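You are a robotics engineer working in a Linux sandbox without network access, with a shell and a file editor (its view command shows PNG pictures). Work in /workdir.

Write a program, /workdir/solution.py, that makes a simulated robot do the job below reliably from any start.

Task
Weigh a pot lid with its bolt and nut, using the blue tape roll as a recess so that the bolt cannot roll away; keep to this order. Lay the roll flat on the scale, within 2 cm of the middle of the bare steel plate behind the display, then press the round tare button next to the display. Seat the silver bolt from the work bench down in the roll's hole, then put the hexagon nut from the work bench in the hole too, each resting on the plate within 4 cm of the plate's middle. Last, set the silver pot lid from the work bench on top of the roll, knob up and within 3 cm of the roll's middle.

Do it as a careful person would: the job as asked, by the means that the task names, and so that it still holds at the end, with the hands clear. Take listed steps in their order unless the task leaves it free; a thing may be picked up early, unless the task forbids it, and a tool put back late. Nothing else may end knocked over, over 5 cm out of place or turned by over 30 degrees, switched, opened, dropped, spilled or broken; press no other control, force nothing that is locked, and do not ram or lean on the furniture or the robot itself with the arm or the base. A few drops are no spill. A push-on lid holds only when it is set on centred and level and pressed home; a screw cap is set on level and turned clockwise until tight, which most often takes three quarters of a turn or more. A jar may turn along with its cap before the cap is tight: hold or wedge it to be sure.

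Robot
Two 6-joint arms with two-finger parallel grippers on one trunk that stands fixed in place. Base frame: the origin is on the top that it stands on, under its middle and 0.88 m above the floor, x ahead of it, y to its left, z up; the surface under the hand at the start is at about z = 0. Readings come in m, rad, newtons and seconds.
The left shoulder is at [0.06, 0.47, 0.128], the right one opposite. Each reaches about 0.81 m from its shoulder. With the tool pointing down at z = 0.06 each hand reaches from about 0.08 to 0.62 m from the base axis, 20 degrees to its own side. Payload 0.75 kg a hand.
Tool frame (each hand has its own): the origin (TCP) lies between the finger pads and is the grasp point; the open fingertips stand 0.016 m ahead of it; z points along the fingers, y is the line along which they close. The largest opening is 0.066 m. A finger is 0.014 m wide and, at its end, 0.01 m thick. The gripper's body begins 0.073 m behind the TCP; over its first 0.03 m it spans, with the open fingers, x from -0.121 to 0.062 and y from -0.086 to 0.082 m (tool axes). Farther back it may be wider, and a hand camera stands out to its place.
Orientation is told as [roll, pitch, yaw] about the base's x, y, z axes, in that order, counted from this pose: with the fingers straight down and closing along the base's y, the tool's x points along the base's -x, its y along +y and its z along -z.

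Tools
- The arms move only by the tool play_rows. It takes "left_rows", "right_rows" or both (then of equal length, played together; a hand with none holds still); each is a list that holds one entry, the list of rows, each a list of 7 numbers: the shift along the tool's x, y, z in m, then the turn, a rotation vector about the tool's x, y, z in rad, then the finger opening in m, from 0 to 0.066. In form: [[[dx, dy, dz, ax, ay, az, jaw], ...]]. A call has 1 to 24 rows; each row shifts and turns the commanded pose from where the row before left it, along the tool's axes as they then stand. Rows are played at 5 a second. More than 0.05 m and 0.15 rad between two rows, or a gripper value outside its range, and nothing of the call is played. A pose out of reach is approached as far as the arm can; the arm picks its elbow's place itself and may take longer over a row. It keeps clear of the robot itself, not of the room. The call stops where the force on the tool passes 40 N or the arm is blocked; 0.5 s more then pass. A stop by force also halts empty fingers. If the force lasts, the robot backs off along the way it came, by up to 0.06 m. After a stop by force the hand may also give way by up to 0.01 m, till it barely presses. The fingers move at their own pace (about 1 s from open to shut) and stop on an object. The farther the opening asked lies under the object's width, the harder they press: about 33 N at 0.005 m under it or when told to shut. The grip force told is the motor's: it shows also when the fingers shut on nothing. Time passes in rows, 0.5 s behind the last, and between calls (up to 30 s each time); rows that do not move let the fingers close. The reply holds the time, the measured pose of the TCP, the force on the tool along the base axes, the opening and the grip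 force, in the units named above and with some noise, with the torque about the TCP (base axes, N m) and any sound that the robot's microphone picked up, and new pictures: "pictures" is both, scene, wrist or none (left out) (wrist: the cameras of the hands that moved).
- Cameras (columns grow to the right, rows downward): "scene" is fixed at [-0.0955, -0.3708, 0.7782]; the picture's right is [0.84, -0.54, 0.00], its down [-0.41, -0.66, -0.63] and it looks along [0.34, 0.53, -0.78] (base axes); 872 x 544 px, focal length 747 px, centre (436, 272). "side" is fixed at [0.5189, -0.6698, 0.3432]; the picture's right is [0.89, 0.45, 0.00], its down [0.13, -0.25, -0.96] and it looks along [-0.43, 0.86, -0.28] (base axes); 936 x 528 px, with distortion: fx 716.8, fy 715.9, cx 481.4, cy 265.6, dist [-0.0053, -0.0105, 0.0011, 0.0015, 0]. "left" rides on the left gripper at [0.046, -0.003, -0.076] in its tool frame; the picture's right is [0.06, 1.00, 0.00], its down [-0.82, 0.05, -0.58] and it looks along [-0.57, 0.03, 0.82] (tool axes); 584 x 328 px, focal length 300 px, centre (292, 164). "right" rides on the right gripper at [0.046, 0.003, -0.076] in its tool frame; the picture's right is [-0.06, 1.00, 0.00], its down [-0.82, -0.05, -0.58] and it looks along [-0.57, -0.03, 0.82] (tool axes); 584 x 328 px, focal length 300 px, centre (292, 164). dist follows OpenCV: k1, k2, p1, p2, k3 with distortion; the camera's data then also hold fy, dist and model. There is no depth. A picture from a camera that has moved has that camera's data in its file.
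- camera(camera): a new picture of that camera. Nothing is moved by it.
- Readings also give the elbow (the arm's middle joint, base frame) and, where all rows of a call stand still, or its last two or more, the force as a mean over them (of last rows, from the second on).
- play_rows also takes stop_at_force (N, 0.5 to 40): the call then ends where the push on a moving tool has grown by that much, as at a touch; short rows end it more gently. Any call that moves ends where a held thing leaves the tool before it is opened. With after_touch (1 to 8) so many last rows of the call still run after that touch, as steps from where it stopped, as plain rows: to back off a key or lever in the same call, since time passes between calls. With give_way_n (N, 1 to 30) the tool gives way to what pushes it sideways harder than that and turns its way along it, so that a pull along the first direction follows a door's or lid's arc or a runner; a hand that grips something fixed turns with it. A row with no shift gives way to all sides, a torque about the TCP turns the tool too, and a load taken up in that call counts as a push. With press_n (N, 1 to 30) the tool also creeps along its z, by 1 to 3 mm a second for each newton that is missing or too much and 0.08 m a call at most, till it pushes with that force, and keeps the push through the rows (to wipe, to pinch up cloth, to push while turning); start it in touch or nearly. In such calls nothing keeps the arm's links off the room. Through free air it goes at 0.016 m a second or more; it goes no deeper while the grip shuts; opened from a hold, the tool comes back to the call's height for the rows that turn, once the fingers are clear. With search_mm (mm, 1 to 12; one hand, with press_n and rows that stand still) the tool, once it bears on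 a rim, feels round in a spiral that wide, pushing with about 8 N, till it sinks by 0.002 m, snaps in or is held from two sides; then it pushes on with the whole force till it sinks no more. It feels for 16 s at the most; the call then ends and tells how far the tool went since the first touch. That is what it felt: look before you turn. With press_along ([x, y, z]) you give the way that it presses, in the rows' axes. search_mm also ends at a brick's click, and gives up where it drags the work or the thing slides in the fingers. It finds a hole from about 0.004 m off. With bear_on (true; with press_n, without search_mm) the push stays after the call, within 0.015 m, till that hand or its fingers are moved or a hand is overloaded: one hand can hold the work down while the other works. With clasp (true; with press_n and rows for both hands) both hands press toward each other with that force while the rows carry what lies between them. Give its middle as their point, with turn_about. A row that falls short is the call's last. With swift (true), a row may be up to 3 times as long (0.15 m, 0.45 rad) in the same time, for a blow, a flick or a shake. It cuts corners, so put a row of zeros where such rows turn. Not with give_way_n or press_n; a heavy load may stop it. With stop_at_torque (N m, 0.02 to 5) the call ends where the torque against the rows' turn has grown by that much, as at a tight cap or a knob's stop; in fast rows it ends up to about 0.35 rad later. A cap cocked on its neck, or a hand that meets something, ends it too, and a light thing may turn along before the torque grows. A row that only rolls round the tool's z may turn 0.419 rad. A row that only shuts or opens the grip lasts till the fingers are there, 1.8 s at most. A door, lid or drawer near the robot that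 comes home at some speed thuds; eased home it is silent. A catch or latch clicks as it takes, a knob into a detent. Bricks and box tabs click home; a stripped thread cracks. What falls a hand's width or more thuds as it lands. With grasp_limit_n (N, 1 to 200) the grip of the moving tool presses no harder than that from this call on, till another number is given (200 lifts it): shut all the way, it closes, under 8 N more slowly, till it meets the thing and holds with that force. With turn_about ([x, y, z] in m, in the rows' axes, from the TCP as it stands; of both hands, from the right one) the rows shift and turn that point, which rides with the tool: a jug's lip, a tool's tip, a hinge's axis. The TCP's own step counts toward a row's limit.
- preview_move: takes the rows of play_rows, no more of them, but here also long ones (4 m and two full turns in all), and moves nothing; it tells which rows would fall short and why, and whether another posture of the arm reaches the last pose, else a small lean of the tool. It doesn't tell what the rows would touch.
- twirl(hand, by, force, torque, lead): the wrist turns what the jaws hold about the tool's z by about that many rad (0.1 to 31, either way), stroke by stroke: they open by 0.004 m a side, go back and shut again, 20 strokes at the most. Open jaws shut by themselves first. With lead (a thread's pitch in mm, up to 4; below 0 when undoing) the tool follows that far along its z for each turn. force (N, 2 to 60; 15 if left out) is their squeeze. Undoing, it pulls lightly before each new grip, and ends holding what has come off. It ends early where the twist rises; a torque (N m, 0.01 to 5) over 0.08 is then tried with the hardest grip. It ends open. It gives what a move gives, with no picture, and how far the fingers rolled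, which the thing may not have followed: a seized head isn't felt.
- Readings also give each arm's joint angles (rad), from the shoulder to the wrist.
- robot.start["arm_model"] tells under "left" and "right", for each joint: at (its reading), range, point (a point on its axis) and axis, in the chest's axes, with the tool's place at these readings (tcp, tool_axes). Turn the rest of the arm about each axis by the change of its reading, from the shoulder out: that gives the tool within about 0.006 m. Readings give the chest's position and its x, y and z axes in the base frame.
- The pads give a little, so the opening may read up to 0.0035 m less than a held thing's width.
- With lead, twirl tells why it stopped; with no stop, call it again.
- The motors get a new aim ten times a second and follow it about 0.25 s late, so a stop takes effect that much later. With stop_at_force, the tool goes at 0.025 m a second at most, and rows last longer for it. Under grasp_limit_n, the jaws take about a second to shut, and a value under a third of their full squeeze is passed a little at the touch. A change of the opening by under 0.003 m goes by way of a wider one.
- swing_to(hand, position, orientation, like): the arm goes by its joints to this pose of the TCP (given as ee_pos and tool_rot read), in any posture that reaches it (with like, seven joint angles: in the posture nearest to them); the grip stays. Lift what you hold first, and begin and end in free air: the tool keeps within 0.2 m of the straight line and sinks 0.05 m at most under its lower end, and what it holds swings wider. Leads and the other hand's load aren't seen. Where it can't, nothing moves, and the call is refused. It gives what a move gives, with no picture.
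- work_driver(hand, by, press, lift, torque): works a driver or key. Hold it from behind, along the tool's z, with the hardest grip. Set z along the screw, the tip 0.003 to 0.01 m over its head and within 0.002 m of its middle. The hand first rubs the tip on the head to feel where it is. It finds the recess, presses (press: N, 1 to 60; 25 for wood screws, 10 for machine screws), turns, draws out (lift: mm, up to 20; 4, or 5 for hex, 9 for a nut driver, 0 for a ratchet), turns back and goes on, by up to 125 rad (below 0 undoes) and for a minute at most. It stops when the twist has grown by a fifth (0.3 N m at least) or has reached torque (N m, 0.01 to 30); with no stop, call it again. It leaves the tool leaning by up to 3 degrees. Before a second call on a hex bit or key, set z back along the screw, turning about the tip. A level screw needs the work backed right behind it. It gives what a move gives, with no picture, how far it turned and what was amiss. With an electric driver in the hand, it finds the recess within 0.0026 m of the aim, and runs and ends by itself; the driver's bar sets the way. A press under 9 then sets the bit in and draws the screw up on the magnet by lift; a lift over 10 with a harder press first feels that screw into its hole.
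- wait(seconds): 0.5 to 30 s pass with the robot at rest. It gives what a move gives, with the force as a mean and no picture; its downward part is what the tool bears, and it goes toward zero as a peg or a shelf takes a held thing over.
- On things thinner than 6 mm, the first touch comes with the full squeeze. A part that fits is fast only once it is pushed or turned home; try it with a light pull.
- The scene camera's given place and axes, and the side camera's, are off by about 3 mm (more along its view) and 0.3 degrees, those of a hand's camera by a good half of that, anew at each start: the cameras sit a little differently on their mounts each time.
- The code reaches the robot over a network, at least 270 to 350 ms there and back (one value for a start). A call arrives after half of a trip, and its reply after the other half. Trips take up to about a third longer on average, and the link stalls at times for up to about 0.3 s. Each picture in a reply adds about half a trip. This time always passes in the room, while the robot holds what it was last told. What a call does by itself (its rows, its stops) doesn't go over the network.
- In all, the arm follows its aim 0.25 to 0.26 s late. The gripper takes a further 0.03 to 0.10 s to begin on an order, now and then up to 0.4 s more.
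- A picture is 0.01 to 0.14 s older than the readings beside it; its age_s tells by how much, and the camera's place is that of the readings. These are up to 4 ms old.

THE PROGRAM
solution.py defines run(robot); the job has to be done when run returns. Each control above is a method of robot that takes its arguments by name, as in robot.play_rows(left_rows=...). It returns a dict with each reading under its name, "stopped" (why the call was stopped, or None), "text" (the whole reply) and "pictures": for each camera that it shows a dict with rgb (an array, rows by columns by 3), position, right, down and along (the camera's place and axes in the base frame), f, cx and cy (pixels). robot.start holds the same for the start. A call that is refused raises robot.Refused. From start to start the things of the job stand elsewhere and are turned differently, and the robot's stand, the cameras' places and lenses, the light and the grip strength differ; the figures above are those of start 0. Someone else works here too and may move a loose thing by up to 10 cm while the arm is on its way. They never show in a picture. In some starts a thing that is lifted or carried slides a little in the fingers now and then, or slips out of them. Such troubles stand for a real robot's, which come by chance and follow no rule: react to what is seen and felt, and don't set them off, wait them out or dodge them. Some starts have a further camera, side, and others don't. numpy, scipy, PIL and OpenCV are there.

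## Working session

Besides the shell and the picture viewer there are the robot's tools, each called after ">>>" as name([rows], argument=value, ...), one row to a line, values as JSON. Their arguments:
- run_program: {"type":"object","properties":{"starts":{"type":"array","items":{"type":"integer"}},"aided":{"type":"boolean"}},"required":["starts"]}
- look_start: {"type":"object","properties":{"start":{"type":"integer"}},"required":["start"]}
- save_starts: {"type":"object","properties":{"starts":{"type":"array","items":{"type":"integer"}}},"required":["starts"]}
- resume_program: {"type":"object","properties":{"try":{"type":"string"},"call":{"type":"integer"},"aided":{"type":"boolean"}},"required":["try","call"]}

Start 0 reads:
time: 0.0
left_ee_pos: [0.3358, 0.1129, 0.2124]
left_tool_rot: [0.011, 0.009, 0.0]
left_contact_force: [-0.2, -1.1, 0.1]
left_ft_torque: [0.02, -0.01, 0.0]
left_opening: 0.066
left_grip_force: 0.0
left_joint angles: [0.913, 0.333, 0.0, 1.171, 0.0, 1.651, 0.913]
left_elbow: [0.1527, 0.3512, 0.3927]
right_ee_pos: [0.335, -0.1136, 0.2438]
right_tool_rot: [-0.01, 0.009, 0.001]
right_contact_force: [0.0, -0.2, 0.0]
right_ft_torque: [-0.04, -0.04, -0.03]
right_opening: 0.066
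right_grip_force: 0.0
right_joint angles: [0.913, 0.347, 0.0, 1.044, 0.002, 1.765, 0.911]
right_elbow: [0.1563, -0.3457, 0.3887]
chest position: [-0.0, -0.0, 0.1279]
chest axes: [[1.0, -0.0002, 0.0], [0.0002, 1.0, 0.0], [0.0, 0.0, 1.0]]
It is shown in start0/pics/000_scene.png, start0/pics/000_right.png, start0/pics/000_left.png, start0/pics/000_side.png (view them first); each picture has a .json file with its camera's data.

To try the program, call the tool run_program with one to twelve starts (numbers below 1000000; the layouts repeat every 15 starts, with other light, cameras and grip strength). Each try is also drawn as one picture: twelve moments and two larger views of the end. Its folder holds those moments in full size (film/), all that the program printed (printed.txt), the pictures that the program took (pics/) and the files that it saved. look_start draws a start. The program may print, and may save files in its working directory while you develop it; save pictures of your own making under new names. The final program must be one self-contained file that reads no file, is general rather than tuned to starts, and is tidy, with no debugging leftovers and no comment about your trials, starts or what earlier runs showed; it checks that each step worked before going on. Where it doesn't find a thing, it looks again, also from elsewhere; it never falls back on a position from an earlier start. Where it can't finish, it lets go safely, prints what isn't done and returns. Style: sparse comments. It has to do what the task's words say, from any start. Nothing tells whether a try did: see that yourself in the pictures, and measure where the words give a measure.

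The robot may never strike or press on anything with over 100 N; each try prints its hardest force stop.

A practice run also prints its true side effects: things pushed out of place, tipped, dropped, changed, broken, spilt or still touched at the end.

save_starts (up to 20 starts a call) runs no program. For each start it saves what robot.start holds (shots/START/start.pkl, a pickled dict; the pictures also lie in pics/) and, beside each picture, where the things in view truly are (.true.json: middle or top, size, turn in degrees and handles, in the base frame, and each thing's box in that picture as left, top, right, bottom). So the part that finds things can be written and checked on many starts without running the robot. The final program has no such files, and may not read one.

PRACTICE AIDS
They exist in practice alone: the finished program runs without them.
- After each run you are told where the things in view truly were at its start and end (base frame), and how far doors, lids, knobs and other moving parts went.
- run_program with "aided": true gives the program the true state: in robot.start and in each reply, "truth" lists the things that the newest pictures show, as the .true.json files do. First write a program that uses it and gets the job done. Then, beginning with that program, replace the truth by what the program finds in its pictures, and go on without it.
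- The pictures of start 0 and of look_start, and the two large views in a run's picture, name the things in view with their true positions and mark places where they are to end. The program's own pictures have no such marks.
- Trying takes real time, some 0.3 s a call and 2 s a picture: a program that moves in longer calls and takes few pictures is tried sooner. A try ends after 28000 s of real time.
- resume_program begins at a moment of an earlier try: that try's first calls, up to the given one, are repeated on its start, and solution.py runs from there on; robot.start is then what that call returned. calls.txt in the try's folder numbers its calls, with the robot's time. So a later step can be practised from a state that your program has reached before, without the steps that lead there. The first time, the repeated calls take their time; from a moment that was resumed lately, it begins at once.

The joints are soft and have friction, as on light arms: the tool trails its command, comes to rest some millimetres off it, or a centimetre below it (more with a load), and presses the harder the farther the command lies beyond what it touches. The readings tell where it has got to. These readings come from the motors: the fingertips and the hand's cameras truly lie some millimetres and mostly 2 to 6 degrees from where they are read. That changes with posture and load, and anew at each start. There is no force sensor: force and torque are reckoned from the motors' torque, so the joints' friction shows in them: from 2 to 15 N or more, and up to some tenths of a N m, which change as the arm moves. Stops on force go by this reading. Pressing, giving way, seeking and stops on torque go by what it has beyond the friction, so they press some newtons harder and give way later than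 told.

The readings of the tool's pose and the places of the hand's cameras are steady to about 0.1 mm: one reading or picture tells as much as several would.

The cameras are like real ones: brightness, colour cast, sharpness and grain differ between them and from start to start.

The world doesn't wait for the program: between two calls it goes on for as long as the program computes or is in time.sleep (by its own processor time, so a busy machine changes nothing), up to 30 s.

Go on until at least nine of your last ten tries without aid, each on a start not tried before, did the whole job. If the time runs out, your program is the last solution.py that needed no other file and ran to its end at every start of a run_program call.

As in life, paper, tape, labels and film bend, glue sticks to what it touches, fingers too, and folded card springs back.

```bash
cd /workdir; ls -laR . | head -50; cat start0/pics/*.json; nproc; free -g; python3 -V; python3 -c "import numpy, scipy, cv2, PIL; print(numpy.__version__, scipy.__version__, cv2.__version__, PIL.__version__)"; pip list 2>/dev/null
```

```text
.:
total 16
drwxr-xr-x  4 agent agent 4096 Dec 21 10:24 .
drwxr-xr-x 22 root  root  4096 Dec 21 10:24 ..
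drwxr-xr-x  2 agent agent 4096 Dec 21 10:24 pics
drwxr-xr-x  3 agent agent 4096 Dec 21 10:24 start0

./pics:
total 8
drwxr-xr-x 2 agent agent 4096 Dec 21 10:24 .
drwxr-xr-x 4 agent agent 4096 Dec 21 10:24 ..

./start0:
total 12
drwxr-xr-x 3 agent agent 4096 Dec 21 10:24 .
drwxr-xr-x 4 agent agent 4096 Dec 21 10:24 ..
drwxr-xr-x 2 agent agent 4096 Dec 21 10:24 pics

./start0/pics:
total 1712
drwxr-xr-x 2 agent agent   4096 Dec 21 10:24 .
drwxr-xr-x 3 agent agent   4096 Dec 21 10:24 ..
-rw-r--r-- 1 agent agent    196 Jan  1  1970 000_left.json
-rw-r--r-- 1 agent agent 245553 Jan  1  1970 000_left.png
-rw-r--r-- 1 agent agent    201 Jan  1  1970 000_right.json
-rw-r--r-- 1 agent agent 257925 Jan  1  1970 000_right.png
-rw-r--r-- 1 agent agent    199 Jan  1  1970 000_scene.json
-rw-r--r-- 1 agent agent 600616 Jan  1  1970 000_scene.png
-rw-r--r-- 1 agent agent    277 Jan  1  1970 000_side.json
-rw-r--r-- 1 agent agent 621666 Jan  1  1970 000_side.png
{"position": [0.2896, 0.1091, 0.2891], "right": [-0.0597, 0.9982, 0.0111], "down": [0.8222, 0.0428, 0.5675], "along": [0.566, 0.043, -0.8233], "f": 299.6, "cx": 292.0, "cy": 164.0, "age_s": 0.043}{"position": [0.2892, -0.1094, 0.3193], "right": [0.0584, 0.9982, -0.0114], "down": [0.8223, -0.0417, 0.5676], "along": [0.5661, -0.0425, -0.8233], "f": 299.6, "cx": 292.0, "cy": 164.0, "age_s": 0.025}{"position": [-0.0955, -0.3708, 0.7782], "right": [0.8448, -0.535, 0.0], "down": [-0.4149, -0.6551, -0.6314], "along": [0.3378, 0.5334, -0.7755], "f": 747.3, "cx": 436.0, "cy": 272.0, "age_s": 0.036}{"position": [0.5189, -0.6698, 0.3432], "right": [0.8921, 0.4518, 0.0], "down": [0.1276, -0.2521, -0.9593], "along": [-0.4334, 0.8558, -0.2825], "f": 716.8, "cx": 481.4, "cy": 265.6, "fy": 715.9, "dist": [-0.0053, -0.0105, 0.0011, 0.0015, 0], "model":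 "radial", "age_s": 0.027}2
               total        used        free      shared  buff/cache   available
Mem:               3           0           3           0           0           3
Swap:              0           0           0
Python 3.13.15
2.3.5 1.16.1 4.12.0 12.3.0
```

View /workdir/start0/pics/000_scene.png

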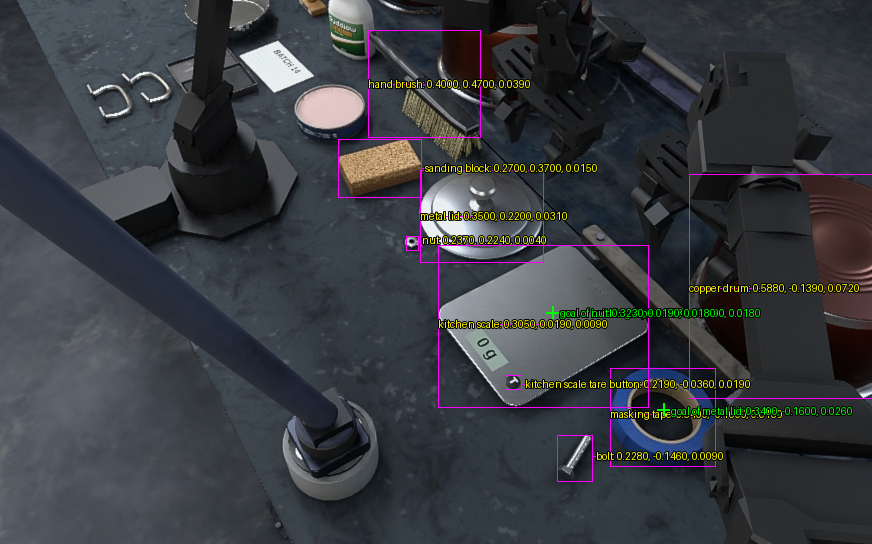

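View /workdir/start0/pics/000_right.png

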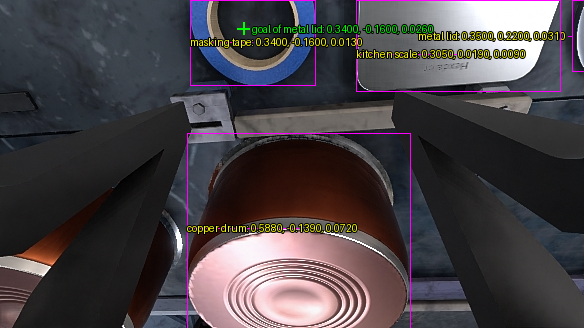

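View /workdir/start0/pics/000_left.png

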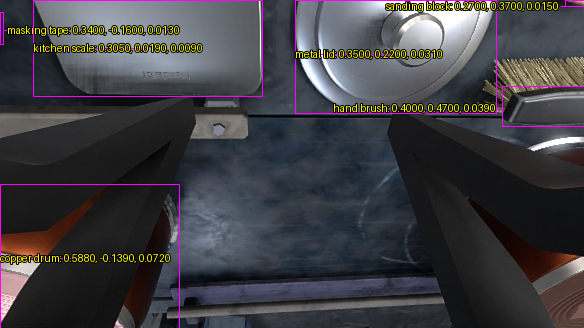

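View /workdir/start0/pics/000_side.png

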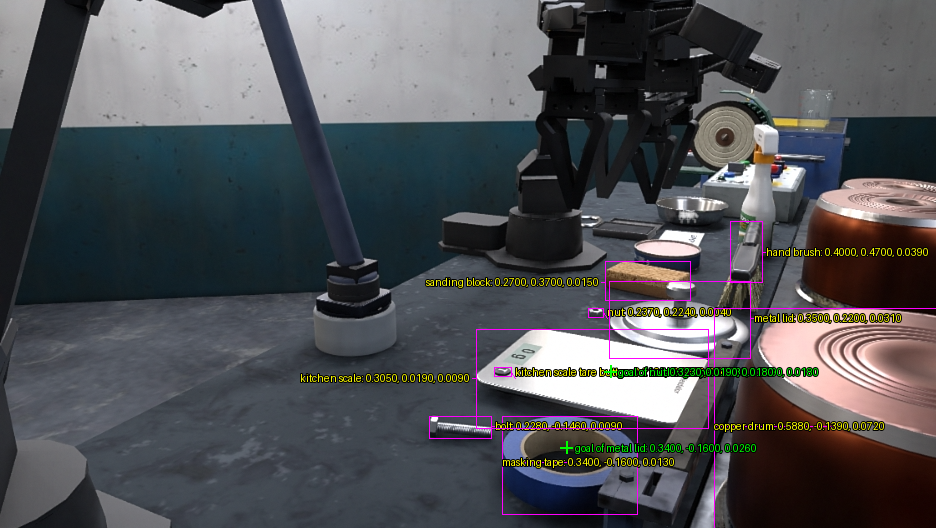

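>>> save_starts(starts=[0,1,2,3,4,5,6,7,8,9,10,11,12,13,14,15,16,17,18,19])

```text
shots/0: start.pkl, pics/000_scene.true.json, pics/000_right.true.json, pics/000_left.true.json, pics/000_side.true.json
shots/1: start.pkl, pics/000_scene.true.json, pics/000_right.true.json, pics/000_left.true.json, pics/000_side.true.json
shots/2: start.pkl, pics/000_scene.true.json, pics/000_right.true.json, pics/000_left.true.json, pics/000_side.true.json
shots/3: start.pkl, pics/000_scene.true.json, pics/000_right.true.json, pics/000_left.true.json, pics/000_side.true.json
shots/4: start.pkl, pics/000_scene.true.json, pics/000_right.true.json, pics/000_left.true.json, pics/000_side.true.json
shots/5: start.pkl, pics/000_scene.true.json, pics/000_right.true.json, pics/000_left.true.json, pics/000_side.true.json
shots/6: start.pkl, pics/000_scene.true.json, pics/000_right.true.json, pics/000_left.true.json, pics/000_side.true.json
shots/7: start.pkl, pics/000_scene.true.json, pics/000_right.true.json, pics/000_left.true.json, pics/000_side.true.json
shots/8: start.pkl, pics/000_scene.true.json, pics/000_right.true.json, pics/000_left.true.json, pics/000_side.true.json
shots/9: start.pkl, pics/000_scene.true.json, pics/000_right.true.json, pics/000_left.true.json, pics/000_side.true.json
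shots/10: start.pkl, pics/000_scene.true.json, pics/000_right.true.json, pics/000_left.true.json, pics/000_side.true.json
shots/11: start.pkl, pics/000_scene.true.json, pics/000_right.true.json, pics/000_left.true.json, pics/000_side.true.json
shots/12: start.pkl, pics/000_scene.true.json, pics/000_right.true.json, pics/000_left.true.json, pics/000_side.true.json
shots/13: start.pkl, pics/000_scene.true.json, pics/000_right.true.json, pics/000_left.true.json, pics/000_side.true.json
shots/14: start.pkl, pics/000_scene.true.json, pics/000_right.true.json, pics/000_left.true.json, pics/000_side.true.json
shots/15: start.pkl, pics/000_scene.true.json, pics/000_right.true.json, pics/000_left.true.json, pics/000_side.true.json
shots/16: start.pkl, pics/000_scene.true.json, pics/000_right.true.json, pics/000_left.true.json, pics/000_side.true.json
shots/17: start.pkl, pics/000_scene.true.json, pics/000_right.true.json, pics/000_left.true.json, pics/000_side.true.json
shots/18: start.pkl, pics/000_scene.true.json, pics/000_right.true.json, pics/000_left.true.json, pics/000_side.true.json
shots/19: start.pkl, pics/000_scene.true.json, pics/000_right.true.json, pics/000_left.true.json, pics/000_side.true.json
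```

```bash
cd /workdir; ls shots/0 shots/0/pics; cat shots/0/pics/000_scene.true.json; echo; python3 -c "
import pickle
d=pickle.load(open('shots/0/start.pkl','rb'))
for k,v in d.items():
    if k=='pictures':
        for c,p in v.items(): print(c,{a:(b.shape if a=='rgb' else b) for a,b in p.items()})
    else: print(k,repr(v))
"
```

```text
shots/0:
pics
start.pkl

shots/0/pics:
000_left.json
000_left.png
000_left.true.json
000_right.json
000_right.png
000_right.true.json
000_scene.json
000_scene.png
000_scene.true.json
000_side.json
000_side.png
000_side.true.json
{"time_s": 0.0, "things": [{"name": "masking tape", "centre": [0.34, -0.16, 0.013], "size": [0.112, 0.112, 0.025], "yaw": -90.0, "tilt": 0, "foot_top_z": [0.0, 0.025], "box": [610, 368, 715, 466]}, {"name": "kitchen scale pan", "top": [0.323, 0.019, 0.018], "size": [0.146, 0.14], "yaw": -90.0}, {"name": "kitchen scale tare button", "centre": [0.219, -0.036, 0.019], "handles": [[0.219, -0.036, 0.021]], "moves": "slides", "axis": [0.0, 0.0, -1.0], "now": -0.0, "shut_open": [0.0, 0.002], "box": [505, 375, 521, 389]}, {"name": "bolt", "centre": [0.228, -0.146, 0.009], "size": [0.058, 0.02, 0.017], "yaw": 22.0, "tilt": 0, "foot_top_z": [0.0, 0.017], "box": [557, 435, 592, 481]}, {"name": "nut", "centre": [0.237, 0.224, 0.004], "size": [0.019, 0.016, 0.008], "yaw": 120.0, "tilt": 0, "foot_top_z": [0.0, 0.008], "box": [406, 236, 418, 250]}, {"name": "metal lid", "centre": [0.35, 0.22, 0.031], "size": [0.175, 0.175, 0.062], "yaw": -90.0, "tilt": 0, "foot_top_z": [0.0, 0.062], "handles": [[0.35, 0.22, 0.054]], "box": [420, 170, 543, 262]}, {"name": "kitchen scale", "centre": [0.305, 0.019, 0.009], "size": [0.17, 0.22, 0.018], "yaw": -90.0, "tilt": 0, "foot_top_z": [0.0, 0.018], "box": [438, 245, 648, 407]}, {"name":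 "copper drum", "centre": [0.588, -0.139, 0.072], "size": [0.26, 0.26, 0.144], "yaw": -70.0, "tilt": 0, "foot_top_z": [0.0, 0.144], "box": [689, 174, 872, 398]}, {"name": "sanding block", "centre": [0.27, 0.37, 0.015], "size": [0.11, 0.062, 0.03], "yaw": -10.0, "tilt": 0, "foot_top_z": [0.0, 0.03], "box": [338, 139, 421, 197]}, {"name": "hand brush", "centre": [0.4, 0.47, 0.039], "size": [0.284, 0.036, 0.078], "yaw": -87.0, "tilt": 0, "foot_top_z": [0.0, 0.078], "handles": [[0.396, 0.554, 0.063]], "box": [368, 30, 480, 137]}]}
stopped None
text 'time: 0.0\nleft_ee_pos: [0.3358, 0.1129, 0.2124]\nleft_tool_rot: [0.011, 0.009, 0.0]\nleft_contact_force: [-0.2, -1.1, 0.1]\nleft_ft_torque: [0.02, -0.01, 0.0]\nleft_opening: 0.066\nleft_grip_force: 0.0\nleft_joint angles: [0.913, 0.333, 0.0, 1.171, 0.0, 1.651, 0.913]\nleft_elbow: [0.1527, 0.3512, 0.3927]\nright_ee_pos: [0.335, -0.1136, 0.2438]\nright_tool_rot: [-0.01, 0.009, 0.001]\nright_contact_force: [0.0, -0.2, 0.0]\nright_ft_torque: [-0.04, -0.04, -0.03]\nright_opening: 0.066\nright_grip_force: 0.0\nright_joint angles: [0.913, 0.347, 0.0, 1.044, 0.002, 1.765, 0.911]\nright_elbow: [0.1563, -0.3457, 0.3887]\nchest position: [-0.0, -0.0, 0.1279]\nchest axes: [[1.0, -0.0002, 0.0], [0.0002, 1.0, 0.0], [0.0, 0.0, 1.0]]'
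time 0.0
left_ee_pos [0.3358, 0.1129, 0.2124]
left_tool_rot [0.011, 0.009, 0.0]
left_contact_force [-0.2, -1.1, 0.1]
left_ft_torque [0.02, -0.01, 0.0]
left_opening 0.066
left_grip_force 0.0
left_joint angles [0.913, 0.333, 0.0, 1.171, 0.0, 1.651, 0.913]
left_elbow [0.1527, 0.3512, 0.3927]
right_ee_pos [0.335, -0.1136, 0.2438]
right_tool_rot [-0.01, 0.009, 0.001]
right_contact_force [0.0, -0.2, 0.0]
right_ft_torque [-0.04, -0.04, -0.03]
right_opening 0.066
right_grip_force 0.0
right_joint angles [0.913, 0.347, 0.0, 1.044, 0.002, 1.765, 0.911]
right_elbow [0.1563, -0.3457, 0.3887]
chest position [-0.0, -0.0, 0.1279]
chest axes [[1.0, -0.0002, 0.0], [0.0002, 1.0, 0.0], [0.0, 0.0, 1.0]]
scene {'position': array([-0.0955, -0.3708,  0.7782]), 'right': array([ 0.8448, -0.535 ,  0.    ]), 'down': array([-0.4149, -0.6551, -0.6314]), 'along': array([ 0.3378,  0.5334, -0.7755]), 'f': 747.3, 'cx': 436.0, 'cy': 272.0, 'age_s': 0.036, 'rgb': (544, 872, 3)}
right {'position': array([ 0.2892, -0.1094,  0.3193]), 'right': array([ 0.0584,  0.9982, -0.0114]), 'down': array([ 0.8223, -0.0417,  0.5676]), 'along': array([ 0.5661, -0.0425, -0.8233]), 'f': 299.6, 'cx': 292.0, 'cy': 164.0, 'age_s': 0.025, 'rgb': (328, 584, 3)}
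left {'position': array([0.2896, 0.1091, 0.2891]), 'right': array([-0.0597,  0.9982,  0.0111]), 'down': array([0.8222, 0.0428, 0.5675]), 'along': array([ 0.566 ,  0.043 , -0.8233]), 'f': 299.6, 'cx': 292.0, 'cy': 164.0, 'age_s': 0.043, 'rgb': (328, 584, 3)}
side {'position': array([ 0.5189, -0.6698,  0.3432]), 'right': array([0.8921, 0.4518, 0.    ]), 'down': array([ 0.1276, -0.2521, -0.9593]), 'along': array([-0.4334,  0.8558, -0.2825]), 'f': 716.8, 'cx': 481.4, 'cy': 265.6, 'fy': 715.9, 'dist': array([-0.0053, -0.0105,  0.0011,  0.0015,  0.    ]), 'model': 'radial', 'age_s': 0.027, 'rgb': (528, 936, 3)}
arm_model {'left': {'at': [0.91316, 0.33318, 0.0, 1.17129, 0.00087, 1.65126, 0.91246], 'range': [[-3.05433, 3.05433], [-1.81514, 1.22173], [0.0, 0.0], [0.03491, 3.10669], [-3.05433, 3.05433], [-1.8326, 2.19911], [-3.05433, 3.05433]], 'point': [[0.06, 0.47, -0.048], [0.06, 0.47, 0.0], [0.06, 0.47, 0.0], [0.1544, 0.3478, 0.2641], [0.2764, 0.1899, 0.2773], [0.3374, 0.1109, 0.284], [0.3364, 0.112, 0.1792]], 'axis': [[0.0, 0.0, -1.0], [0.7914, 0.6113, 0.0], [0.0, 0.0, 0.0], [0.7914, 0.6113, 0.0], [-0.6099, 0.7897, -0.0664], [0.7914, 0.6112, -0.0008], [0.0092, -0.0106, 0.9999]], 'slides': [False, False, False, False, False, False, False], 'tcp': [0.3356, 0.113, 0.0843], 'tool_axes': [[-1.0, -0.0001, 0.0084], [0.0, 0.9999, 0.0106], [-0.0084, 0.0106, -0.9999]]}, 'right': {'at': [0.91316, 0.3475, 0.0, 1.04371, 0.00087, 1.76435, 0.91106], 'range': [[-3.05433, 3.05433], [-1.81514, 1.22173], [0.0, 0.0], [0.03491, 3.10669], [-3.05433, 3.05433], [-1.8326, 2.19911], [-3.05433, 3.05433]], 'point': [[0.06, -0.47, -0.048], [0.06, -0.47, 0.0], [0.06, -0.47, 0.0], [0.1567, -0.3448, 0.2618], [0.277, -0.1891, 0.2976], [0.3371, -0.1112, 0.3154], [0.3361, -0.1123, 0.2107]], 'axis': [[0.0, 0.0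, 1.0], [-0.7914, 0.6112, 0.0], [0.0, 0.0, 0.0], [-0.7914, 0.6112, 0.0], [0.6014, 0.7787, 0.1786], [-0.7915, 0.6111, 0.0009], [-0.0092, -0.0105, -0.9999]], 'slides': [False, False, False, False, False, False, False], 'tcp': [0.3353, -0.1133, 0.1157], 'tool_axes': [[-1.0, -0.0014, 0.0084], [-0.0015, 0.9999, -0.0105], [-0.0084, -0.0105, -0.9999]]}}
```

```bash
cd /workdir; cat > /tmp/ls.py <<'E'
import pickle, json, glob, numpy as np
for s in range(20):
    d=pickle.load(open(f'shots/{s}/start.pkl','rb'))
    T={}
    for f in glob.glob(f'shots/{s}/pics/*.true.json'):
        for t in json.load(open(f))['things']: T[t['name']]=t
    print('==',s,'L',d['left_ee_pos'],'R',d['right_ee_pos'],'sh',d['arm_model']['left']['point'][1],d['chest position'],{c:(p['rgb'].shape[:2],round(p['f'])) for c,p in d['pictures'].items()}, d['pictures']['scene']['position'], d['pictures'].get('side',{}).get('position'))
    for n,t in T.items():
        print('    ',n,t.get('centre',t.get('top')),t.get('size'),t.get('yaw'),t.get('tilt'),t.get('handles',''))
E
python3 /tmp/ls.py
python3 -c "
from PIL import Image
for k in range(5):
    W=Image.new('RGB',(1744,1088))
    for i in range(4):
        im=Image.open(f'shots/{k*4+i}/pics/000_scene.png'); W.paste(im,((i%2)*872,(i//2)*544))
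    W.save(f'/tmp/m{k}.png')
"
```

```text
== 0 L [0.3358, 0.1129, 0.2124] R [0.335, -0.1136, 0.2438] sh [0.06, 0.47, 0.0] [-0.0, -0.0, 0.1279] {'scene': ((544, 872), 747), 'right': ((328, 584), 300), 'left': ((328, 584), 300), 'side': ((528, 936), 717)} [-0.0955 -0.3708  0.7782] [ 0.5189 -0.6698  0.3432]
     masking tape [0.34, -0.16, 0.013] [0.112, 0.112, 0.025] -90.0 0 
     kitchen scale pan [0.323, 0.019, 0.018] [0.146, 0.14] -90.0 None 
     kitchen scale tare button [0.219, -0.036, 0.019] None None None [[0.219, -0.036, 0.021]]
     bolt [0.228, -0.146, 0.009] [0.058, 0.02, 0.017] 22.0 0 
     nut [0.237, 0.224, 0.004] [0.019, 0.016, 0.008] 120.0 0 
     metal lid [0.35, 0.22, 0.031] [0.175, 0.175, 0.062] -90.0 0 [[0.35, 0.22, 0.054]]
     kitchen scale [0.305, 0.019, 0.009] [0.17, 0.22, 0.018] -90.0 0 
     copper drum [0.588, -0.139, 0.072] [0.26, 0.26, 0.144] -70.0 0 
     sanding block [0.27, 0.37, 0.015] [0.11, 0.062, 0.03] -10.0 0 
     hand brush [0.4, 0.47, 0.039] [0.284, 0.036, 0.078] -87.0 0 [[0.396, 0.554, 0.063]]
== 1 L [0.2903, -0.0105, 0.2098] R [0.3125, -0.3815, 0.2627] sh [0.06, 0.47, 0.0] [-0.0001, -0.0, 0.1281] {'scene': ((544, 872), 668), 'right': ((328, 584), 300), 'left': ((328, 584), 300), 'side': ((528, 936), 717)} [ 0.8302 -0.4161  0.5783] [-0.514  -0.4524  0.3701]
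     masking tape [0.332, -0.29, 0.013] [0.112, 0.112, 0.025] -119.0 0 
     kitchen scale pan [0.323, -0.081, 0.018] [0.146, 0.14] -90.0 None 
     kitchen scale tare button [0.219, -0.136, 0.019] None None None [[0.219, -0.136, 0.021]]
     bolt [0.182, -0.258, 0.009] [0.058, 0.02, 0.017] 148.0 0 
     nut [0.208, 0.027, 0.004] [0.019, 0.016, 0.008] 74.0 0 
     metal lid [0.35, 0.12, 0.031] [0.175, 0.175, 0.062] -90.0 0 [[0.35, 0.12, 0.054]]
     kitchen scale [0.305, -0.081, 0.009] [0.17, 0.22, 0.018] -90.0 0 
     copper drum [0.62, -0.558, 0.072] [0.26, 0.26, 0.144] -20.0 0 
     sanding block [0.27, 0.27, 0.015] [0.11, 0.062, 0.03] -10.0 0 
     hand brush [0.4, 0.37, 0.039] [0.284, 0.036, 0.078] -87.0 0 [[0.396, 0.454, 0.063]]
== 2 L [0.3487, 0.0607, 0.2114] R [0.3131, -0.2775, 0.3196] sh [0.06, 0.47, 0.0] [0.0, -0.0001, 0.1281] {'scene': ((544, 872), 636), 'right': ((328, 584), 300), 'left': ((328, 584), 300), 'side': ((528, 936), 717)} [ 0.4919 -0.6044  0.6004] [-0.4564 -0.4262  0.3758]
     masking tape [0.311, -0.214, 0.013] [0.112, 0.112, 0.025] -94.0 0 
     kitchen scale pan [0.323, -0.031, 0.018] [0.146, 0.14] -90.0 None 
     kitchen scale tare button [0.219, -0.086, 0.019] None None None [[0.219, -0.086, 0.021]]
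     bolt [0.191, -0.207, 0.009] [0.058, 0.02, 0.017] -44.0 0 
     nut [0.24, 0.094, 0.004] [0.019, 0.016, 0.008] 171.0 0 
     metal lid [0.35, 0.17, 0.031] [0.175, 0.175, 0.062] -90.0 0 [[0.35, 0.17, 0.054]]
     kitchen scale [0.305, -0.031, 0.009] [0.17, 0.22, 0.018] -90.0 0 
     sanding block [0.27, 0.32, 0.015] [0.11, 0.062, 0.03] -10.0 0 
     hand brush [0.4, 0.42, 0.039] [0.284, 0.036, 0.078] -87.0 0 [[0.396, 0.504, 0.063]]
     copper drum [0.62, -0.508, 0.072] [0.26, 0.26, 0.144] -20.0 0 
== 3 L [0.351, 0.0492, 0.2111] R [0.437, -0.3723, 0.2136] sh [0.06, 0.47, 0.0] [-0.0001, 0.0001, 0.1282] {'scene': ((544, 872), 741), 'right': ((328, 584), 300), 'left': ((328, 584), 300), 'side': ((528, 936), 717)} [ 0.1475 -0.5595  0.848 ] [0.1151 0.7781 0.3124]
     masking tape [0.322, -0.234, 0.013] [0.112, 0.112, 0.025] 8.0 0 
     kitchen scale pan [0.323, -0.031, 0.018] [0.146, 0.14] -90.0 None 
     kitchen scale tare button [0.219, -0.086, 0.019] None None None [[0.219, -0.086, 0.021]]
     bolt [0.193, -0.177, 0.009] [0.058, 0.02, 0.017] -90.0 0 
     nut [0.219, 0.165, 0.004] [0.019, 0.016, 0.008] -26.0 0 
     metal lid [0.35, 0.17, 0.031] [0.175, 0.175, 0.062] -90.0 0 [[0.35, 0.17, 0.054]]
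     kitchen scale [0.305, -0.031, 0.009] [0.17, 0.22, 0.018] -90.0 0 
     copper drum [0.588, -0.189, 0.072] [0.26, 0.26, 0.144] -70.0 0 
     sanding block [0.27, 0.32, 0.015] [0.11, 0.062, 0.03] -10.0 0 
     hand brush [0.4, 0.42, 0.039] [0.284, 0.036, 0.078] -87.0 0 [[0.396, 0.504, 0.063]]
== 4 L [0.3526, 0.0337, 0.211] R [0.3135, -0.3459, 0.2918] sh [0.06, 0.47, 0.0] [-0.0, -0.0001, 0.1279] {'scene': ((544, 872), 747), 'right': ((328, 584), 300), 'left': ((328, 584), 300), 'side': ((528, 936), 717)} [ 0.8769 -0.1389  0.6438] [-0.4448 -0.5825  0.3522]
     masking tape [0.324, -0.296, 0.013] [0.112, 0.112, 0.025] -59.0 0 
     kitchen scale pan [0.323, -0.081, 0.018] [0.146, 0.14] -90.0 None 
     kitchen scale tare button [0.219, -0.136, 0.019] None None None [[0.219, -0.136, 0.021]]
     bolt [0.192, -0.23, 0.009] [0.058, 0.02, 0.017] 3.0 0 
     nut [0.232, 0.14, 0.004] [0.019, 0.016, 0.008] 150.0 0 
     metal lid [0.35, 0.12, 0.031] [0.175, 0.175, 0.062] -90.0 0 [[0.35, 0.12, 0.054]]
     kitchen scale [0.305, -0.081, 0.009] [0.17, 0.22, 0.018] -90.0 0 
     sanding block [0.27, 0.27, 0.015] [0.11, 0.062, 0.03] -10.0 0 
     hand brush [0.4, 0.37, 0.039] [0.284, 0.036, 0.078] -87.0 0 [[0.396, 0.454, 0.063]]
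     copper drum [0.6, 0.39, 0.072] [0.26, 0.26, 0.144] -90.0 0 
     polish tin [0.265, 0.42, 0.014] [0.108, 0.108, 0.027] -80.0 0 
== 5 L [0.347, 0.0719, 0.2111] R [0.4055, -0.2647, 0.2132] sh [0.06, 0.47, 0.0] [0.0001, -0.0001, 0.128] {'scene': ((544, 872), 747), 'right': ((328, 584), 300), 'left': ((328, 584), 300), 'side': ((528, 936), 717)} [-0.3114 -0.3765  0.668 ] [0.9535 0.7497 0.6106]
     masking tape [0.325, -0.226, 0.013] [0.112, 0.112, 0.025] -66.0 0 
     kitchen scale pan [0.323, -0.031, 0.018] [0.146, 0.14] -90.0 None 
     kitchen scale tare button [0.219, -0.086, 0.019] None None None [[0.219, -0.086, 0.021]]
     bolt [0.197, -0.218, 0.009] [0.058, 0.02, 0.017] -149.0 0 
     nut [0.207, 0.079, 0.004] [0.019, 0.016, 0.008] -6.0 0 
     metal lid [0.38, 0.164, 0.031] [0.175, 0.175, 0.062] -91.0 0 [[0.38, 0.164, 0.054]]
     kitchen scale [0.305, -0.031, 0.009] [0.17, 0.22, 0.018] -90.0 0 
     copper drum [0.62, -0.508, 0.072] [0.26, 0.26, 0.144] -20.0 0 
     sanding block [0.27, 0.32, 0.015] [0.11, 0.062, 0.03] -10.0 0 
     hand brush [0.4, 0.42, 0.039] [0.284, 0.036, 0.078] -87.0 0 [[0.396, 0.504, 0.063]]
== 6 L [0.29, 0.0024, 0.2108] R [0.3497, -0.368, 0.2512] sh [0.06, 0.47, 0.0] [-0.0001, 0.0001, 0.128] {'scene': ((544, 872), 747), 'right': ((328, 584), 300), 'left': ((328, 584), 300), 'side': ((528, 936), 717)} [-0.0903 -0.443   0.7972] [ 0.4837 -0.8105  0.3164]
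     masking tape [0.33, -0.269, 0.013] [0.112, 0.112, 0.025] 7.0 0 
     kitchen scale pan [0.323, -0.081, 0.018] [0.146, 0.14] -90.0 None 
     kitchen scale tare button [0.219, -0.136, 0.019] None None None [[0.219, -0.136, 0.021]]
     bolt [0.198, -0.281, 0.009] [0.058, 0.02, 0.017] 109.0 0 
     nut [0.215, 0.056, 0.004] [0.019, 0.016, 0.008] 32.0 0 
     metal lid [0.372, 0.115, 0.031] [0.175, 0.175, 0.062] -1.0 0 [[0.372, 0.115, 0.054]]
     kitchen scale [0.305, -0.081, 0.009] [0.17, 0.22, 0.018] -90.0 0 
     copper drum [0.62, -0.558, 0.072] [0.26, 0.26, 0.144] -20.0 0 
     sanding block [0.27, 0.27, 0.015] [0.11, 0.062, 0.03] -10.0 0 
     hand brush [0.4, 0.37, 0.039] [0.284, 0.036, 0.078] -87.0 0 [[0.396, 0.454, 0.063]]
== 7 L [0.3512, 0.0508, 0.211] R [0.3541, -0.2216, 0.2132] sh [0.06, 0.47, 0.0] [-0.0, 0.0002, 0.1278] {'scene': ((544, 872), 747), 'right': ((328, 584), 300), 'left': ((328, 584), 300), 'side': ((528, 936), 717)} [-0.2851 -0.5108  0.5561] [0.739  0.5182 0.4529]
     masking tape [0.34, -0.21, 0.013] [0.112, 0.112, 0.025] -90.0 0 
     kitchen scale pan [0.323, -0.031, 0.018] [0.146, 0.14] -90.0 None 
     kitchen scale tare button [0.219, -0.086, 0.019] None None None [[0.219, -0.086, 0.021]]
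     bolt [0.231, -0.164, 0.009] [0.058, 0.02, 0.017] -71.0 0 
     nut [0.211, 0.169, 0.004] [0.019, 0.016, 0.008] -101.0 0 
     metal lid [0.35, 0.17, 0.031] [0.175, 0.175, 0.062] -90.0 0 [[0.35, 0.17, 0.054]]
     kitchen scale [0.305, -0.031, 0.009] [0.17, 0.22, 0.018] -90.0 0 
     copper drum [0.62, -0.508, 0.072] [0.26, 0.26, 0.144] -20.0 0 
     sanding block [0.27, 0.32, 0.015] [0.11, 0.062, 0.03] -10.0 0 
     hand brush [0.4, 0.42, 0.039] [0.284, 0.036, 0.078] -87.0 0 [[0.396, 0.504, 0.063]]
== 8 L [0.3209, 0.1503, 0.2599] R [0.3171, -0.1587, 0.2501] sh [0.06, 0.47, 0.0] [-0.0001, -0.0, 0.1281] {'scene': ((544, 872), 633), 'right': ((328, 584), 300), 'left': ((328, 584), 300), 'side': ((528, 936), 717)} [ 0.7222 -0.4001  0.594 ] [-0.2111 -0.6439  0.3509]
     masking tape [0.325, -0.176, 0.013] [0.112, 0.112, 0.025] 85.0 0 
     kitchen scale pan [0.323, 0.019, 0.018] [0.146, 0.14] -90.0 None 
     kitchen scale tare button [0.219, -0.036, 0.019] None None None [[0.219, -0.036, 0.021]]
     bolt [0.199, -0.139, 0.009] [0.058, 0.02, 0.017] 7.0 0 
     nut [0.197, 0.189, 0.004] [0.019, 0.016, 0.008] 179.0 0 
     metal lid [0.35, 0.22, 0.031] [0.175, 0.175, 0.062] -90.0 0 [[0.35, 0.22, 0.054]]
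     kitchen scale [0.305, 0.019, 0.009] [0.17, 0.22, 0.018] -90.0 0 
     copper drum [0.62, -0.458, 0.072] [0.26, 0.26, 0.144] -20.0 0 
     sanding block [0.27, 0.37, 0.015] [0.11, 0.062, 0.03] -10.0 0 
     hand brush [0.4, 0.47, 0.039] [0.284, 0.036, 0.078] -87.0 0 [[0.396, 0.554, 0.063]]
     polish tin [0.265, 0.52, 0.014] [0.108, 0.108, 0.027] -80.0 0 
== 9 L [0.347, 0.0705, 0.2114] R [0.3861, -0.3285, 0.2132] sh [0.06, 0.47, 0.0] [0.0002, -0.0002, 0.1281] {'scene': ((544, 872), 747), 'right': ((328, 584), 300), 'left': ((328, 584), 300), 'side': ((528, 936), 717)} [-0.2256 -0.3742  0.7892] [0.0996 0.767  0.3472]
     masking tape [0.339, -0.249, 0.013] [0.112, 0.112, 0.025] -163.0 0 
     kitchen scale pan [0.323, -0.031, 0.018] [0.146, 0.14] -90.0 None 
     kitchen scale tare button [0.219, -0.086, 0.019] None None None [[0.219, -0.086, 0.021]]
     bolt [0.197, -0.246, 0.009] [0.058, 0.02, 0.017] 164.0 0 
     nut [0.235, 0.084, 0.004] [0.019, 0.016, 0.008] 128.0 0 
     metal lid [0.35, 0.17, 0.031] [0.175, 0.175, 0.062] -90.0 0 [[0.35, 0.17, 0.054]]
     kitchen scale [0.305, -0.031, 0.009] [0.17, 0.22, 0.018] -90.0 0 
     copper drum [0.62, -0.508, 0.072] [0.26, 0.26, 0.144] -20.0 0 
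     sanding block [0.27, 0.32, 0.015] [0.11, 0.062, 0.03] -10.0 0 
     hand brush [0.4, 0.42, 0.039] [0.284, 0.036, 0.078] -87.0 0 [[0.396, 0.504, 0.063]]
== 10 L [0.3529, 0.0324, 0.2115] R [0.3115, -0.2799, 0.333] sh [0.06, 0.47, 0.0] [0.0002, 0.0001, 0.1279] {'scene': ((544, 872), 747), 'right': ((328, 584), 300), 'left': ((328, 584), 300), 'side': ((528, 936), 695)} [-0.3489 -0.4336  0.6741] [ 0.5795 -0.7892  0.3533]
     masking tape [0.329, -0.281, 0.013] [0.112, 0.112, 0.025] -35.0 0 
     kitchen scale pan [0.323, -0.081, 0.018] [0.146, 0.14] -90.0 None 
     kitchen scale tare button [0.219, -0.136, 0.019] None None None [[0.219, -0.136, 0.021]]
     bolt [0.195, -0.213, 0.009] [0.058, 0.02, 0.017] -157.0 0 
     nut [0.238, 0.069, 0.004] [0.019, 0.016, 0.008] -44.0 0 
     metal lid [0.35, 0.12, 0.031] [0.175, 0.175, 0.062] -90.0 0 [[0.35, 0.12, 0.054]]
     kitchen scale [0.305, -0.081, 0.009] [0.17, 0.22, 0.018] -90.0 0 
     sanding block [0.27, 0.27, 0.015] [0.11, 0.062, 0.03] -10.0 0 
     hand brush [0.4, 0.37, 0.039] [0.284, 0.036, 0.078] -87.0 0 [[0.396, 0.454, 0.063]]
     copper drum [0.6, 0.39, 0.072] [0.26, 0.26, 0.144] -90.0 0 
     polish tin [0.265, 0.42, 0.014] [0.108, 0.108, 0.027] -80.0 0 
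== 11 L [0.3335, 0.1203, 0.213] R [0.358, -0.2164, 0.2141] sh [0.06, 0.47, 0.0] [0.0, 0.0, 0.1281] {'scene': ((544, 872), 747), 'right': ((328, 584), 300), 'left': ((328, 584), 300), 'side': ((528, 936), 717)} [0.8061 0.3795 0.5928] [ 0.1663 -0.8012  0.294 ]
     masking tape [0.327, -0.199, 0.013] [0.112, 0.112, 0.025] 63.0 0 
     kitchen scale pan [0.323, 0.019, 0.018] [0.146, 0.14] -90.0 None 
     kitchen scale tare button [0.219, -0.036, 0.019] None None None [[0.219, -0.036, 0.021]]
     bolt [0.206, -0.183, 0.009] [0.058, 0.02, 0.017] -109.0 0 
     nut [0.239, 0.273, 0.004] [0.019, 0.016, 0.008] 150.0 0 
     metal lid [0.356, 0.211, 0.031] [0.175, 0.175, 0.062] 2.0 0 [[0.356, 0.211, 0.054]]
     kitchen scale [0.305, 0.019, 0.009] [0.17, 0.22, 0.018] -90.0 0 
     copper drum [0.62, -0.458, 0.072] [0.26, 0.26, 0.144] -20.0 0 
     sanding block [0.27, 0.37, 0.015] [0.11, 0.062, 0.03] -10.0 0 
     hand brush [0.4, 0.47, 0.039] [0.284, 0.036, 0.078] -87.0 0 [[0.396, 0.554, 0.063]]
== 12 L [0.397, 0.4709, 0.2833] R [0.3067, -0.2846, 0.2879] sh [0.06, 0.47, 0.0] [0.0, -0.0, 0.128] {'scene': ((544, 872), 747), 'right': ((328, 584), 300), 'left': ((328, 584), 300), 'side': ((528, 936), 717)} [-0.4699 -0.3438  0.6248] [0.8859 0.5842 0.4766]
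     masking tape [0.321, -0.25, 0.013] [0.112, 0.112, 0.025] -160.0 0 
     kitchen scale pan [0.323, -0.081, 0.018] [0.146, 0.14] -90.0 None 
     kitchen scale tare button [0.219, -0.136, 0.019] None None None [[0.219, -0.136, 0.021]]
     bolt [0.206, -0.27, 0.009] [0.058, 0.02, 0.017] 114.0 0 
     nut [0.188, 0.028, 0.004] [0.019, 0.016, 0.008] 175.0 0 
     metal lid [0.35, 0.12, 0.031] [0.175, 0.175, 0.062] -90.0 0 [[0.35, 0.12, 0.054]]
     degreaser bottle trigger [0.375, 0.609, 0.18] None None None [[0.372, 0.615, 0.175]]
     degreaser bottle [0.385, 0.58, 0.112] [0.099, 0.052, 0.225] -70.0 0 
     hand brush [0.4, 0.37, 0.039] [0.284, 0.036, 0.078] -87.0 0 [[0.396, 0.454, 0.063]]
     copper drum [0.588, -0.239, 0.072] [0.26, 0.26, 0.144] -70.0 0 
     polish tin [0.265, 0.42, 0.014] [0.108, 0.108, 0.027] -80.0 0 
     index card [0.25, 0.6, 0.001] [0.127, 0.076, 0.002] -86.0 0 
     kitchen scale [0.305, -0.081, 0.009] [0.17, 0.22, 0.018] -90.0 0 
     sanding block [0.27, 0.27, 0.015] [0.11, 0.062, 0.03] -10.0 0 
     small copper drum [0.61, 0.69, 0.06] [0.215, 0.215, 0.12] -50.0 0 
== 13 L [0.3505, 0.0541, 0.2115] R [0.3013, -0.1872, 0.2891] sh [0.06, 0.47, 0.0] [-0.0001, -0.0001, 0.128] {'scene': ((544, 872), 747), 'right': ((328, 584), 300), 'left': ((328, 584), 300), 'side': ((528, 936), 717)} [ 0.8564 -0.2405  0.5868] [-0.3221 -0.6034  0.3568]
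     masking tape [0.331, -0.214, 0.013] [0.112, 0.112, 0.025] -164.0 0 
     kitchen scale pan [0.323, -0.031, 0.018] [0.146, 0.14] -90.0 None 
     kitchen scale tare button [0.219, -0.086, 0.019] None None None [[0.219, -0.086, 0.021]]
     bolt [0.213, -0.194, 0.009] [0.058, 0.02, 0.017] 90.0 0 
     nut [0.237, 0.181, 0.004] [0.019, 0.016, 0.008] 119.0 0 
     metal lid [0.35, 0.17, 0.031] [0.175, 0.175, 0.062] -90.0 0 [[0.35, 0.17, 0.054]]
     kitchen scale [0.305, -0.031, 0.009] [0.17, 0.22, 0.018] -90.0 0 
     sanding block [0.27, 0.32, 0.015] [0.11, 0.062, 0.03] -10.0 0 
     copper drum [0.588, -0.189, 0.072] [0.26, 0.26, 0.144] -70.0 0 
     hand brush [0.4, 0.42, 0.039] [0.284, 0.036, 0.078] -87.0 0 [[0.396, 0.504, 0.063]]
== 14 L [0.3425, 0.0914, 0.2118] R [0.3256, -0.263, 0.2427] sh [0.06, 0.47, 0.0] [-0.0001, -0.0, 0.128] {'scene': ((544, 872), 719), 'right': ((328, 584), 300), 'left': ((328, 584), 300), 'side': ((528, 936), 717)} [-0.1209 -0.4419  0.7611] [0.7122 0.5533 0.4353]
     masking tape [0.336, -0.199, 0.013] [0.112, 0.112, 0.025] -172.0 0 
     kitchen scale pan [0.323, -0.031, 0.018] [0.146, 0.14] -90.0 None 
     kitchen scale tare button [0.219, -0.086, 0.019] None None None [[0.219, -0.086, 0.021]]
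     bolt [0.205, -0.23, 0.009] [0.058, 0.02, 0.017] 49.0 0 
     nut [0.231, 0.217, 0.004] [0.019, 0.016, 0.008] -2.0 0 
     metal lid [0.35, 0.17, 0.031] [0.175, 0.175, 0.062] -90.0 0 [[0.35, 0.17, 0.054]]
     kitchen scale [0.305, -0.031, 0.009] [0.17, 0.22, 0.018] -90.0 0 
     copper drum [0.6, 0.44, 0.072] [0.26, 0.26, 0.144] -90.0 0 
     sanding block [0.27, 0.32, 0.015] [0.11, 0.062, 0.03] -10.0 0 
     hand brush [0.4, 0.42, 0.039] [0.284, 0.036, 0.078] -87.0 0 [[0.396, 0.504, 0.063]]
     polish tin [0.265, 0.47, 0.014] [0.108, 0.108, 0.027] -80.0 0 
== 15 L [0.3824, 0.1701, 0.2123] R [0.3302, -0.1276, 0.2419] sh [0.06, 0.47, 0.0] [0.0001, -0.0, 0.1279] {'scene': ((544, 872), 747), 'right': ((328, 584), 300), 'left': ((328, 584), 300), 'side': ((528, 936), 717)} [0.9793 0.3794 0.9476] [0.4957 0.777  0.317 ]
     masking tape [0.34, -0.16, 0.013] [0.112, 0.112, 0.025] -90.0 0 
     kitchen scale pan [0.323, 0.019, 0.018] [0.146, 0.14] -90.0 None 
     kitchen scale tare button [0.219, -0.036, 0.019] None None None [[0.219, -0.036, 0.021]]
     bolt [0.228, -0.146, 0.009] [0.058, 0.02, 0.017] 22.0 0 
     nut [0.237, 0.224, 0.004] [0.019, 0.016, 0.008] 120.0 0 
     metal lid [0.35, 0.22, 0.031] [0.175, 0.175, 0.062] -90.0 0 [[0.35, 0.22, 0.054]]
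     kitchen scale [0.305, 0.019, 0.009] [0.17, 0.22, 0.018] -90.0 0 
     copper drum [0.6, 0.49, 0.072] [0.26, 0.26, 0.144] -90.0 0 
     sanding block [0.27, 0.37, 0.015] [0.11, 0.062, 0.03] -10.0 0 
     hand brush [0.4, 0.47, 0.039] [0.284, 0.036, 0.078] -87.0 0 [[0.396, 0.554, 0.063]]
     polish tin [0.265, 0.52, 0.014] [0.108, 0.108, 0.027] -80.0 0 
== 16 L [0.396, 0.4698, 0.2346] R [0.312, -0.3455, 0.2392] sh [0.06, 0.47, 0.0] [0.0001, -0.0, 0.1279] {'scene': ((544, 872), 729), 'right': ((328, 584), 300), 'left': ((328, 584), 300), 'side': ((528, 936), 717)} [0.9525 0.3629 0.6224] [-0.4544 -0.5448  0.4782]
     masking tape [0.332, -0.29, 0.013] [0.112, 0.112, 0.025] -119.0 0 
     kitchen scale pan [0.323, -0.081, 0.018] [0.146, 0.14] -90.0 None 
     kitchen scale tare button [0.219, -0.136, 0.019] None None None [[0.219, -0.136, 0.021]]
     bolt [0.182, -0.258, 0.009] [0.058, 0.02, 0.017] 148.0 0 
     nut [0.208, 0.027, 0.004] [0.019, 0.016, 0.008] 74.0 0 
     metal lid [0.35, 0.12, 0.031] [0.175, 0.175, 0.062] -90.0 0 [[0.35, 0.12, 0.054]]
     degreaser bottle [0.385, 0.58, 0.112] [0.099, 0.052, 0.225] -70.0 0 
     hand brush [0.4, 0.37, 0.039] [0.284, 0.036, 0.078] -87.0 0 [[0.396, 0.454, 0.063]]
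     copper drum [0.588, -0.239, 0.072] [0.26, 0.26, 0.144] -70.0 0 
     polish tin [0.265, 0.42, 0.014] [0.108, 0.108, 0.027] -80.0 0 
     index card [0.25, 0.6, 0.001] [0.127, 0.076, 0.002] -86.0 0 
     sanding block [0.27, 0.27, 0.015] [0.11, 0.062, 0.03] -10.0 0 
     rubber stamp [0.385, 0.73, 0.039] [0.062, 0.032, 0.078] -90.0 0 [[0.385, 0.73, 0.061]]
     small copper drum [0.61, 0.69, 0.06] [0.215, 0.215, 0.12] -50.0 0 
     kitchen scale [0.305, -0.081, 0.009] [0.17, 0.22, 0.018] -90.0 0 
== 17 L [0.3531, 0.0247, 0.2107] R [0.3262, -0.2624, 0.2951] sh [0.06, 0.47, 0.0] [0.0001, -0.0001, 0.1279] {'scene': ((544, 872), 747), 'right': ((328, 584), 300), 'left': ((328, 584), 300), 'side': ((528, 936), 675)} [-0.2068 -0.5429  0.6038] [ 0.6225 -0.6222  0.4352]
     masking tape [0.311, -0.214, 0.013] [0.112, 0.112, 0.025] -94.0 0 
     kitchen scale pan [0.323, -0.031, 0.018] [0.146, 0.14] -90.0 None 
     kitchen scale tare button [0.219, -0.086, 0.019] None None None [[0.219, -0.086, 0.021]]
     bolt [0.191, -0.207, 0.009] [0.058, 0.02, 0.017] -44.0 0 
     nut [0.24, 0.094, 0.004] [0.019, 0.016, 0.008] 171.0 0 
     metal lid [0.35, 0.17, 0.031] [0.175, 0.175, 0.062] -90.0 0 [[0.35, 0.17, 0.054]]
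     kitchen scale [0.305, -0.031, 0.009] [0.17, 0.22, 0.018] -90.0 0 
     copper drum [0.62, -0.508, 0.072] [0.26, 0.26, 0.144] -20.0 0 
     sanding block [0.27, 0.32, 0.015] [0.11, 0.062, 0.03] -10.0 0 
     hand brush [0.4, 0.42, 0.039] [0.284, 0.036, 0.078] -87.0 0 [[0.396, 0.504, 0.063]]
== 18 L [0.2872, 0.0435, 0.2641] R [0.2725, -0.2264, 0.3041] sh [0.06, 0.47, 0.0] [0.0002, 0.0, 0.1281] {'scene': ((544, 872), 747), 'right': ((328, 584), 300), 'left': ((328, 584), 300), 'side': ((528, 936), 717)} [0.8238 0.292  0.5723] [ 0.2818 -0.8197  0.2907]
     masking tape [0.322, -0.234, 0.013] [0.112, 0.112, 0.025] 8.0 0 
     kitchen scale pan [0.323, -0.031, 0.018] [0.146, 0.14] -90.0 None 
     kitchen scale tare button [0.219, -0.086, 0.019] None None None [[0.219, -0.086, 0.021]]
     bolt [0.193, -0.177, 0.009] [0.058, 0.02, 0.017] -90.0 0 
     nut [0.219, 0.165, 0.004] [0.019, 0.016, 0.008] -26.0 0 
     metal lid [0.35, 0.17, 0.031] [0.175, 0.175, 0.062] -90.0 0 [[0.35, 0.17, 0.054]]
     kitchen scale [0.305, -0.031, 0.009] [0.17, 0.22, 0.018] -90.0 0 
     sanding block [0.27, 0.32, 0.015] [0.11, 0.062, 0.03] -10.0 0 
     copper drum [0.588, -0.189, 0.072] [0.26, 0.26, 0.144] -70.0 0 
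     hand brush [0.4, 0.42, 0.039] [0.284, 0.036, 0.078] -87.0 0 [[0.396, 0.504, 0.063]]
== 19 L [0.3525, 0.0334, 0.2105] R [0.3644, -0.4058, 0.31] sh [0.06, 0.47, 0.0] [0.0002, -0.0001, 0.1281] {'scene': ((544, 872), 683), 'right': ((328, 584), 300), 'left': ((328, 584), 300), 'side': ((528, 936), 717)} [ 0.831  -0.3498  0.64  ] [ 0.1625 -0.901   0.3714]
     masking tape [0.324, -0.296, 0.013] [0.112, 0.112, 0.025] -59.0 0 
     kitchen scale pan [0.323, -0.081, 0.018] [0.146, 0.14] -90.0 None 
     kitchen scale tare button [0.219, -0.136, 0.019] None None None [[0.219, -0.136, 0.021]]
     bolt [0.192, -0.23, 0.009] [0.058, 0.02, 0.017] 3.0 0 
     nut [0.232, 0.14, 0.004] [0.019, 0.016, 0.008] 150.0 0 
     metal lid [0.35, 0.12, 0.031] [0.175, 0.175, 0.062] -90.0 0 [[0.35, 0.12, 0.054]]
     kitchen scale [0.305, -0.081, 0.009] [0.17, 0.22, 0.018] -90.0 0 
     sanding block [0.27, 0.27, 0.015] [0.11, 0.062, 0.03] -10.0 0 
     hand brush [0.4, 0.37, 0.039] [0.284, 0.036, 0.078] -87.0 0 [[0.396, 0.454, 0.063]]
     copper drum [0.6, 0.39, 0.072] [0.26, 0.26, 0.144] -90.0 0 
     polish tin [0.265, 0.42, 0.014] [0.108, 0.108, 0.027] -80.0 0 
```

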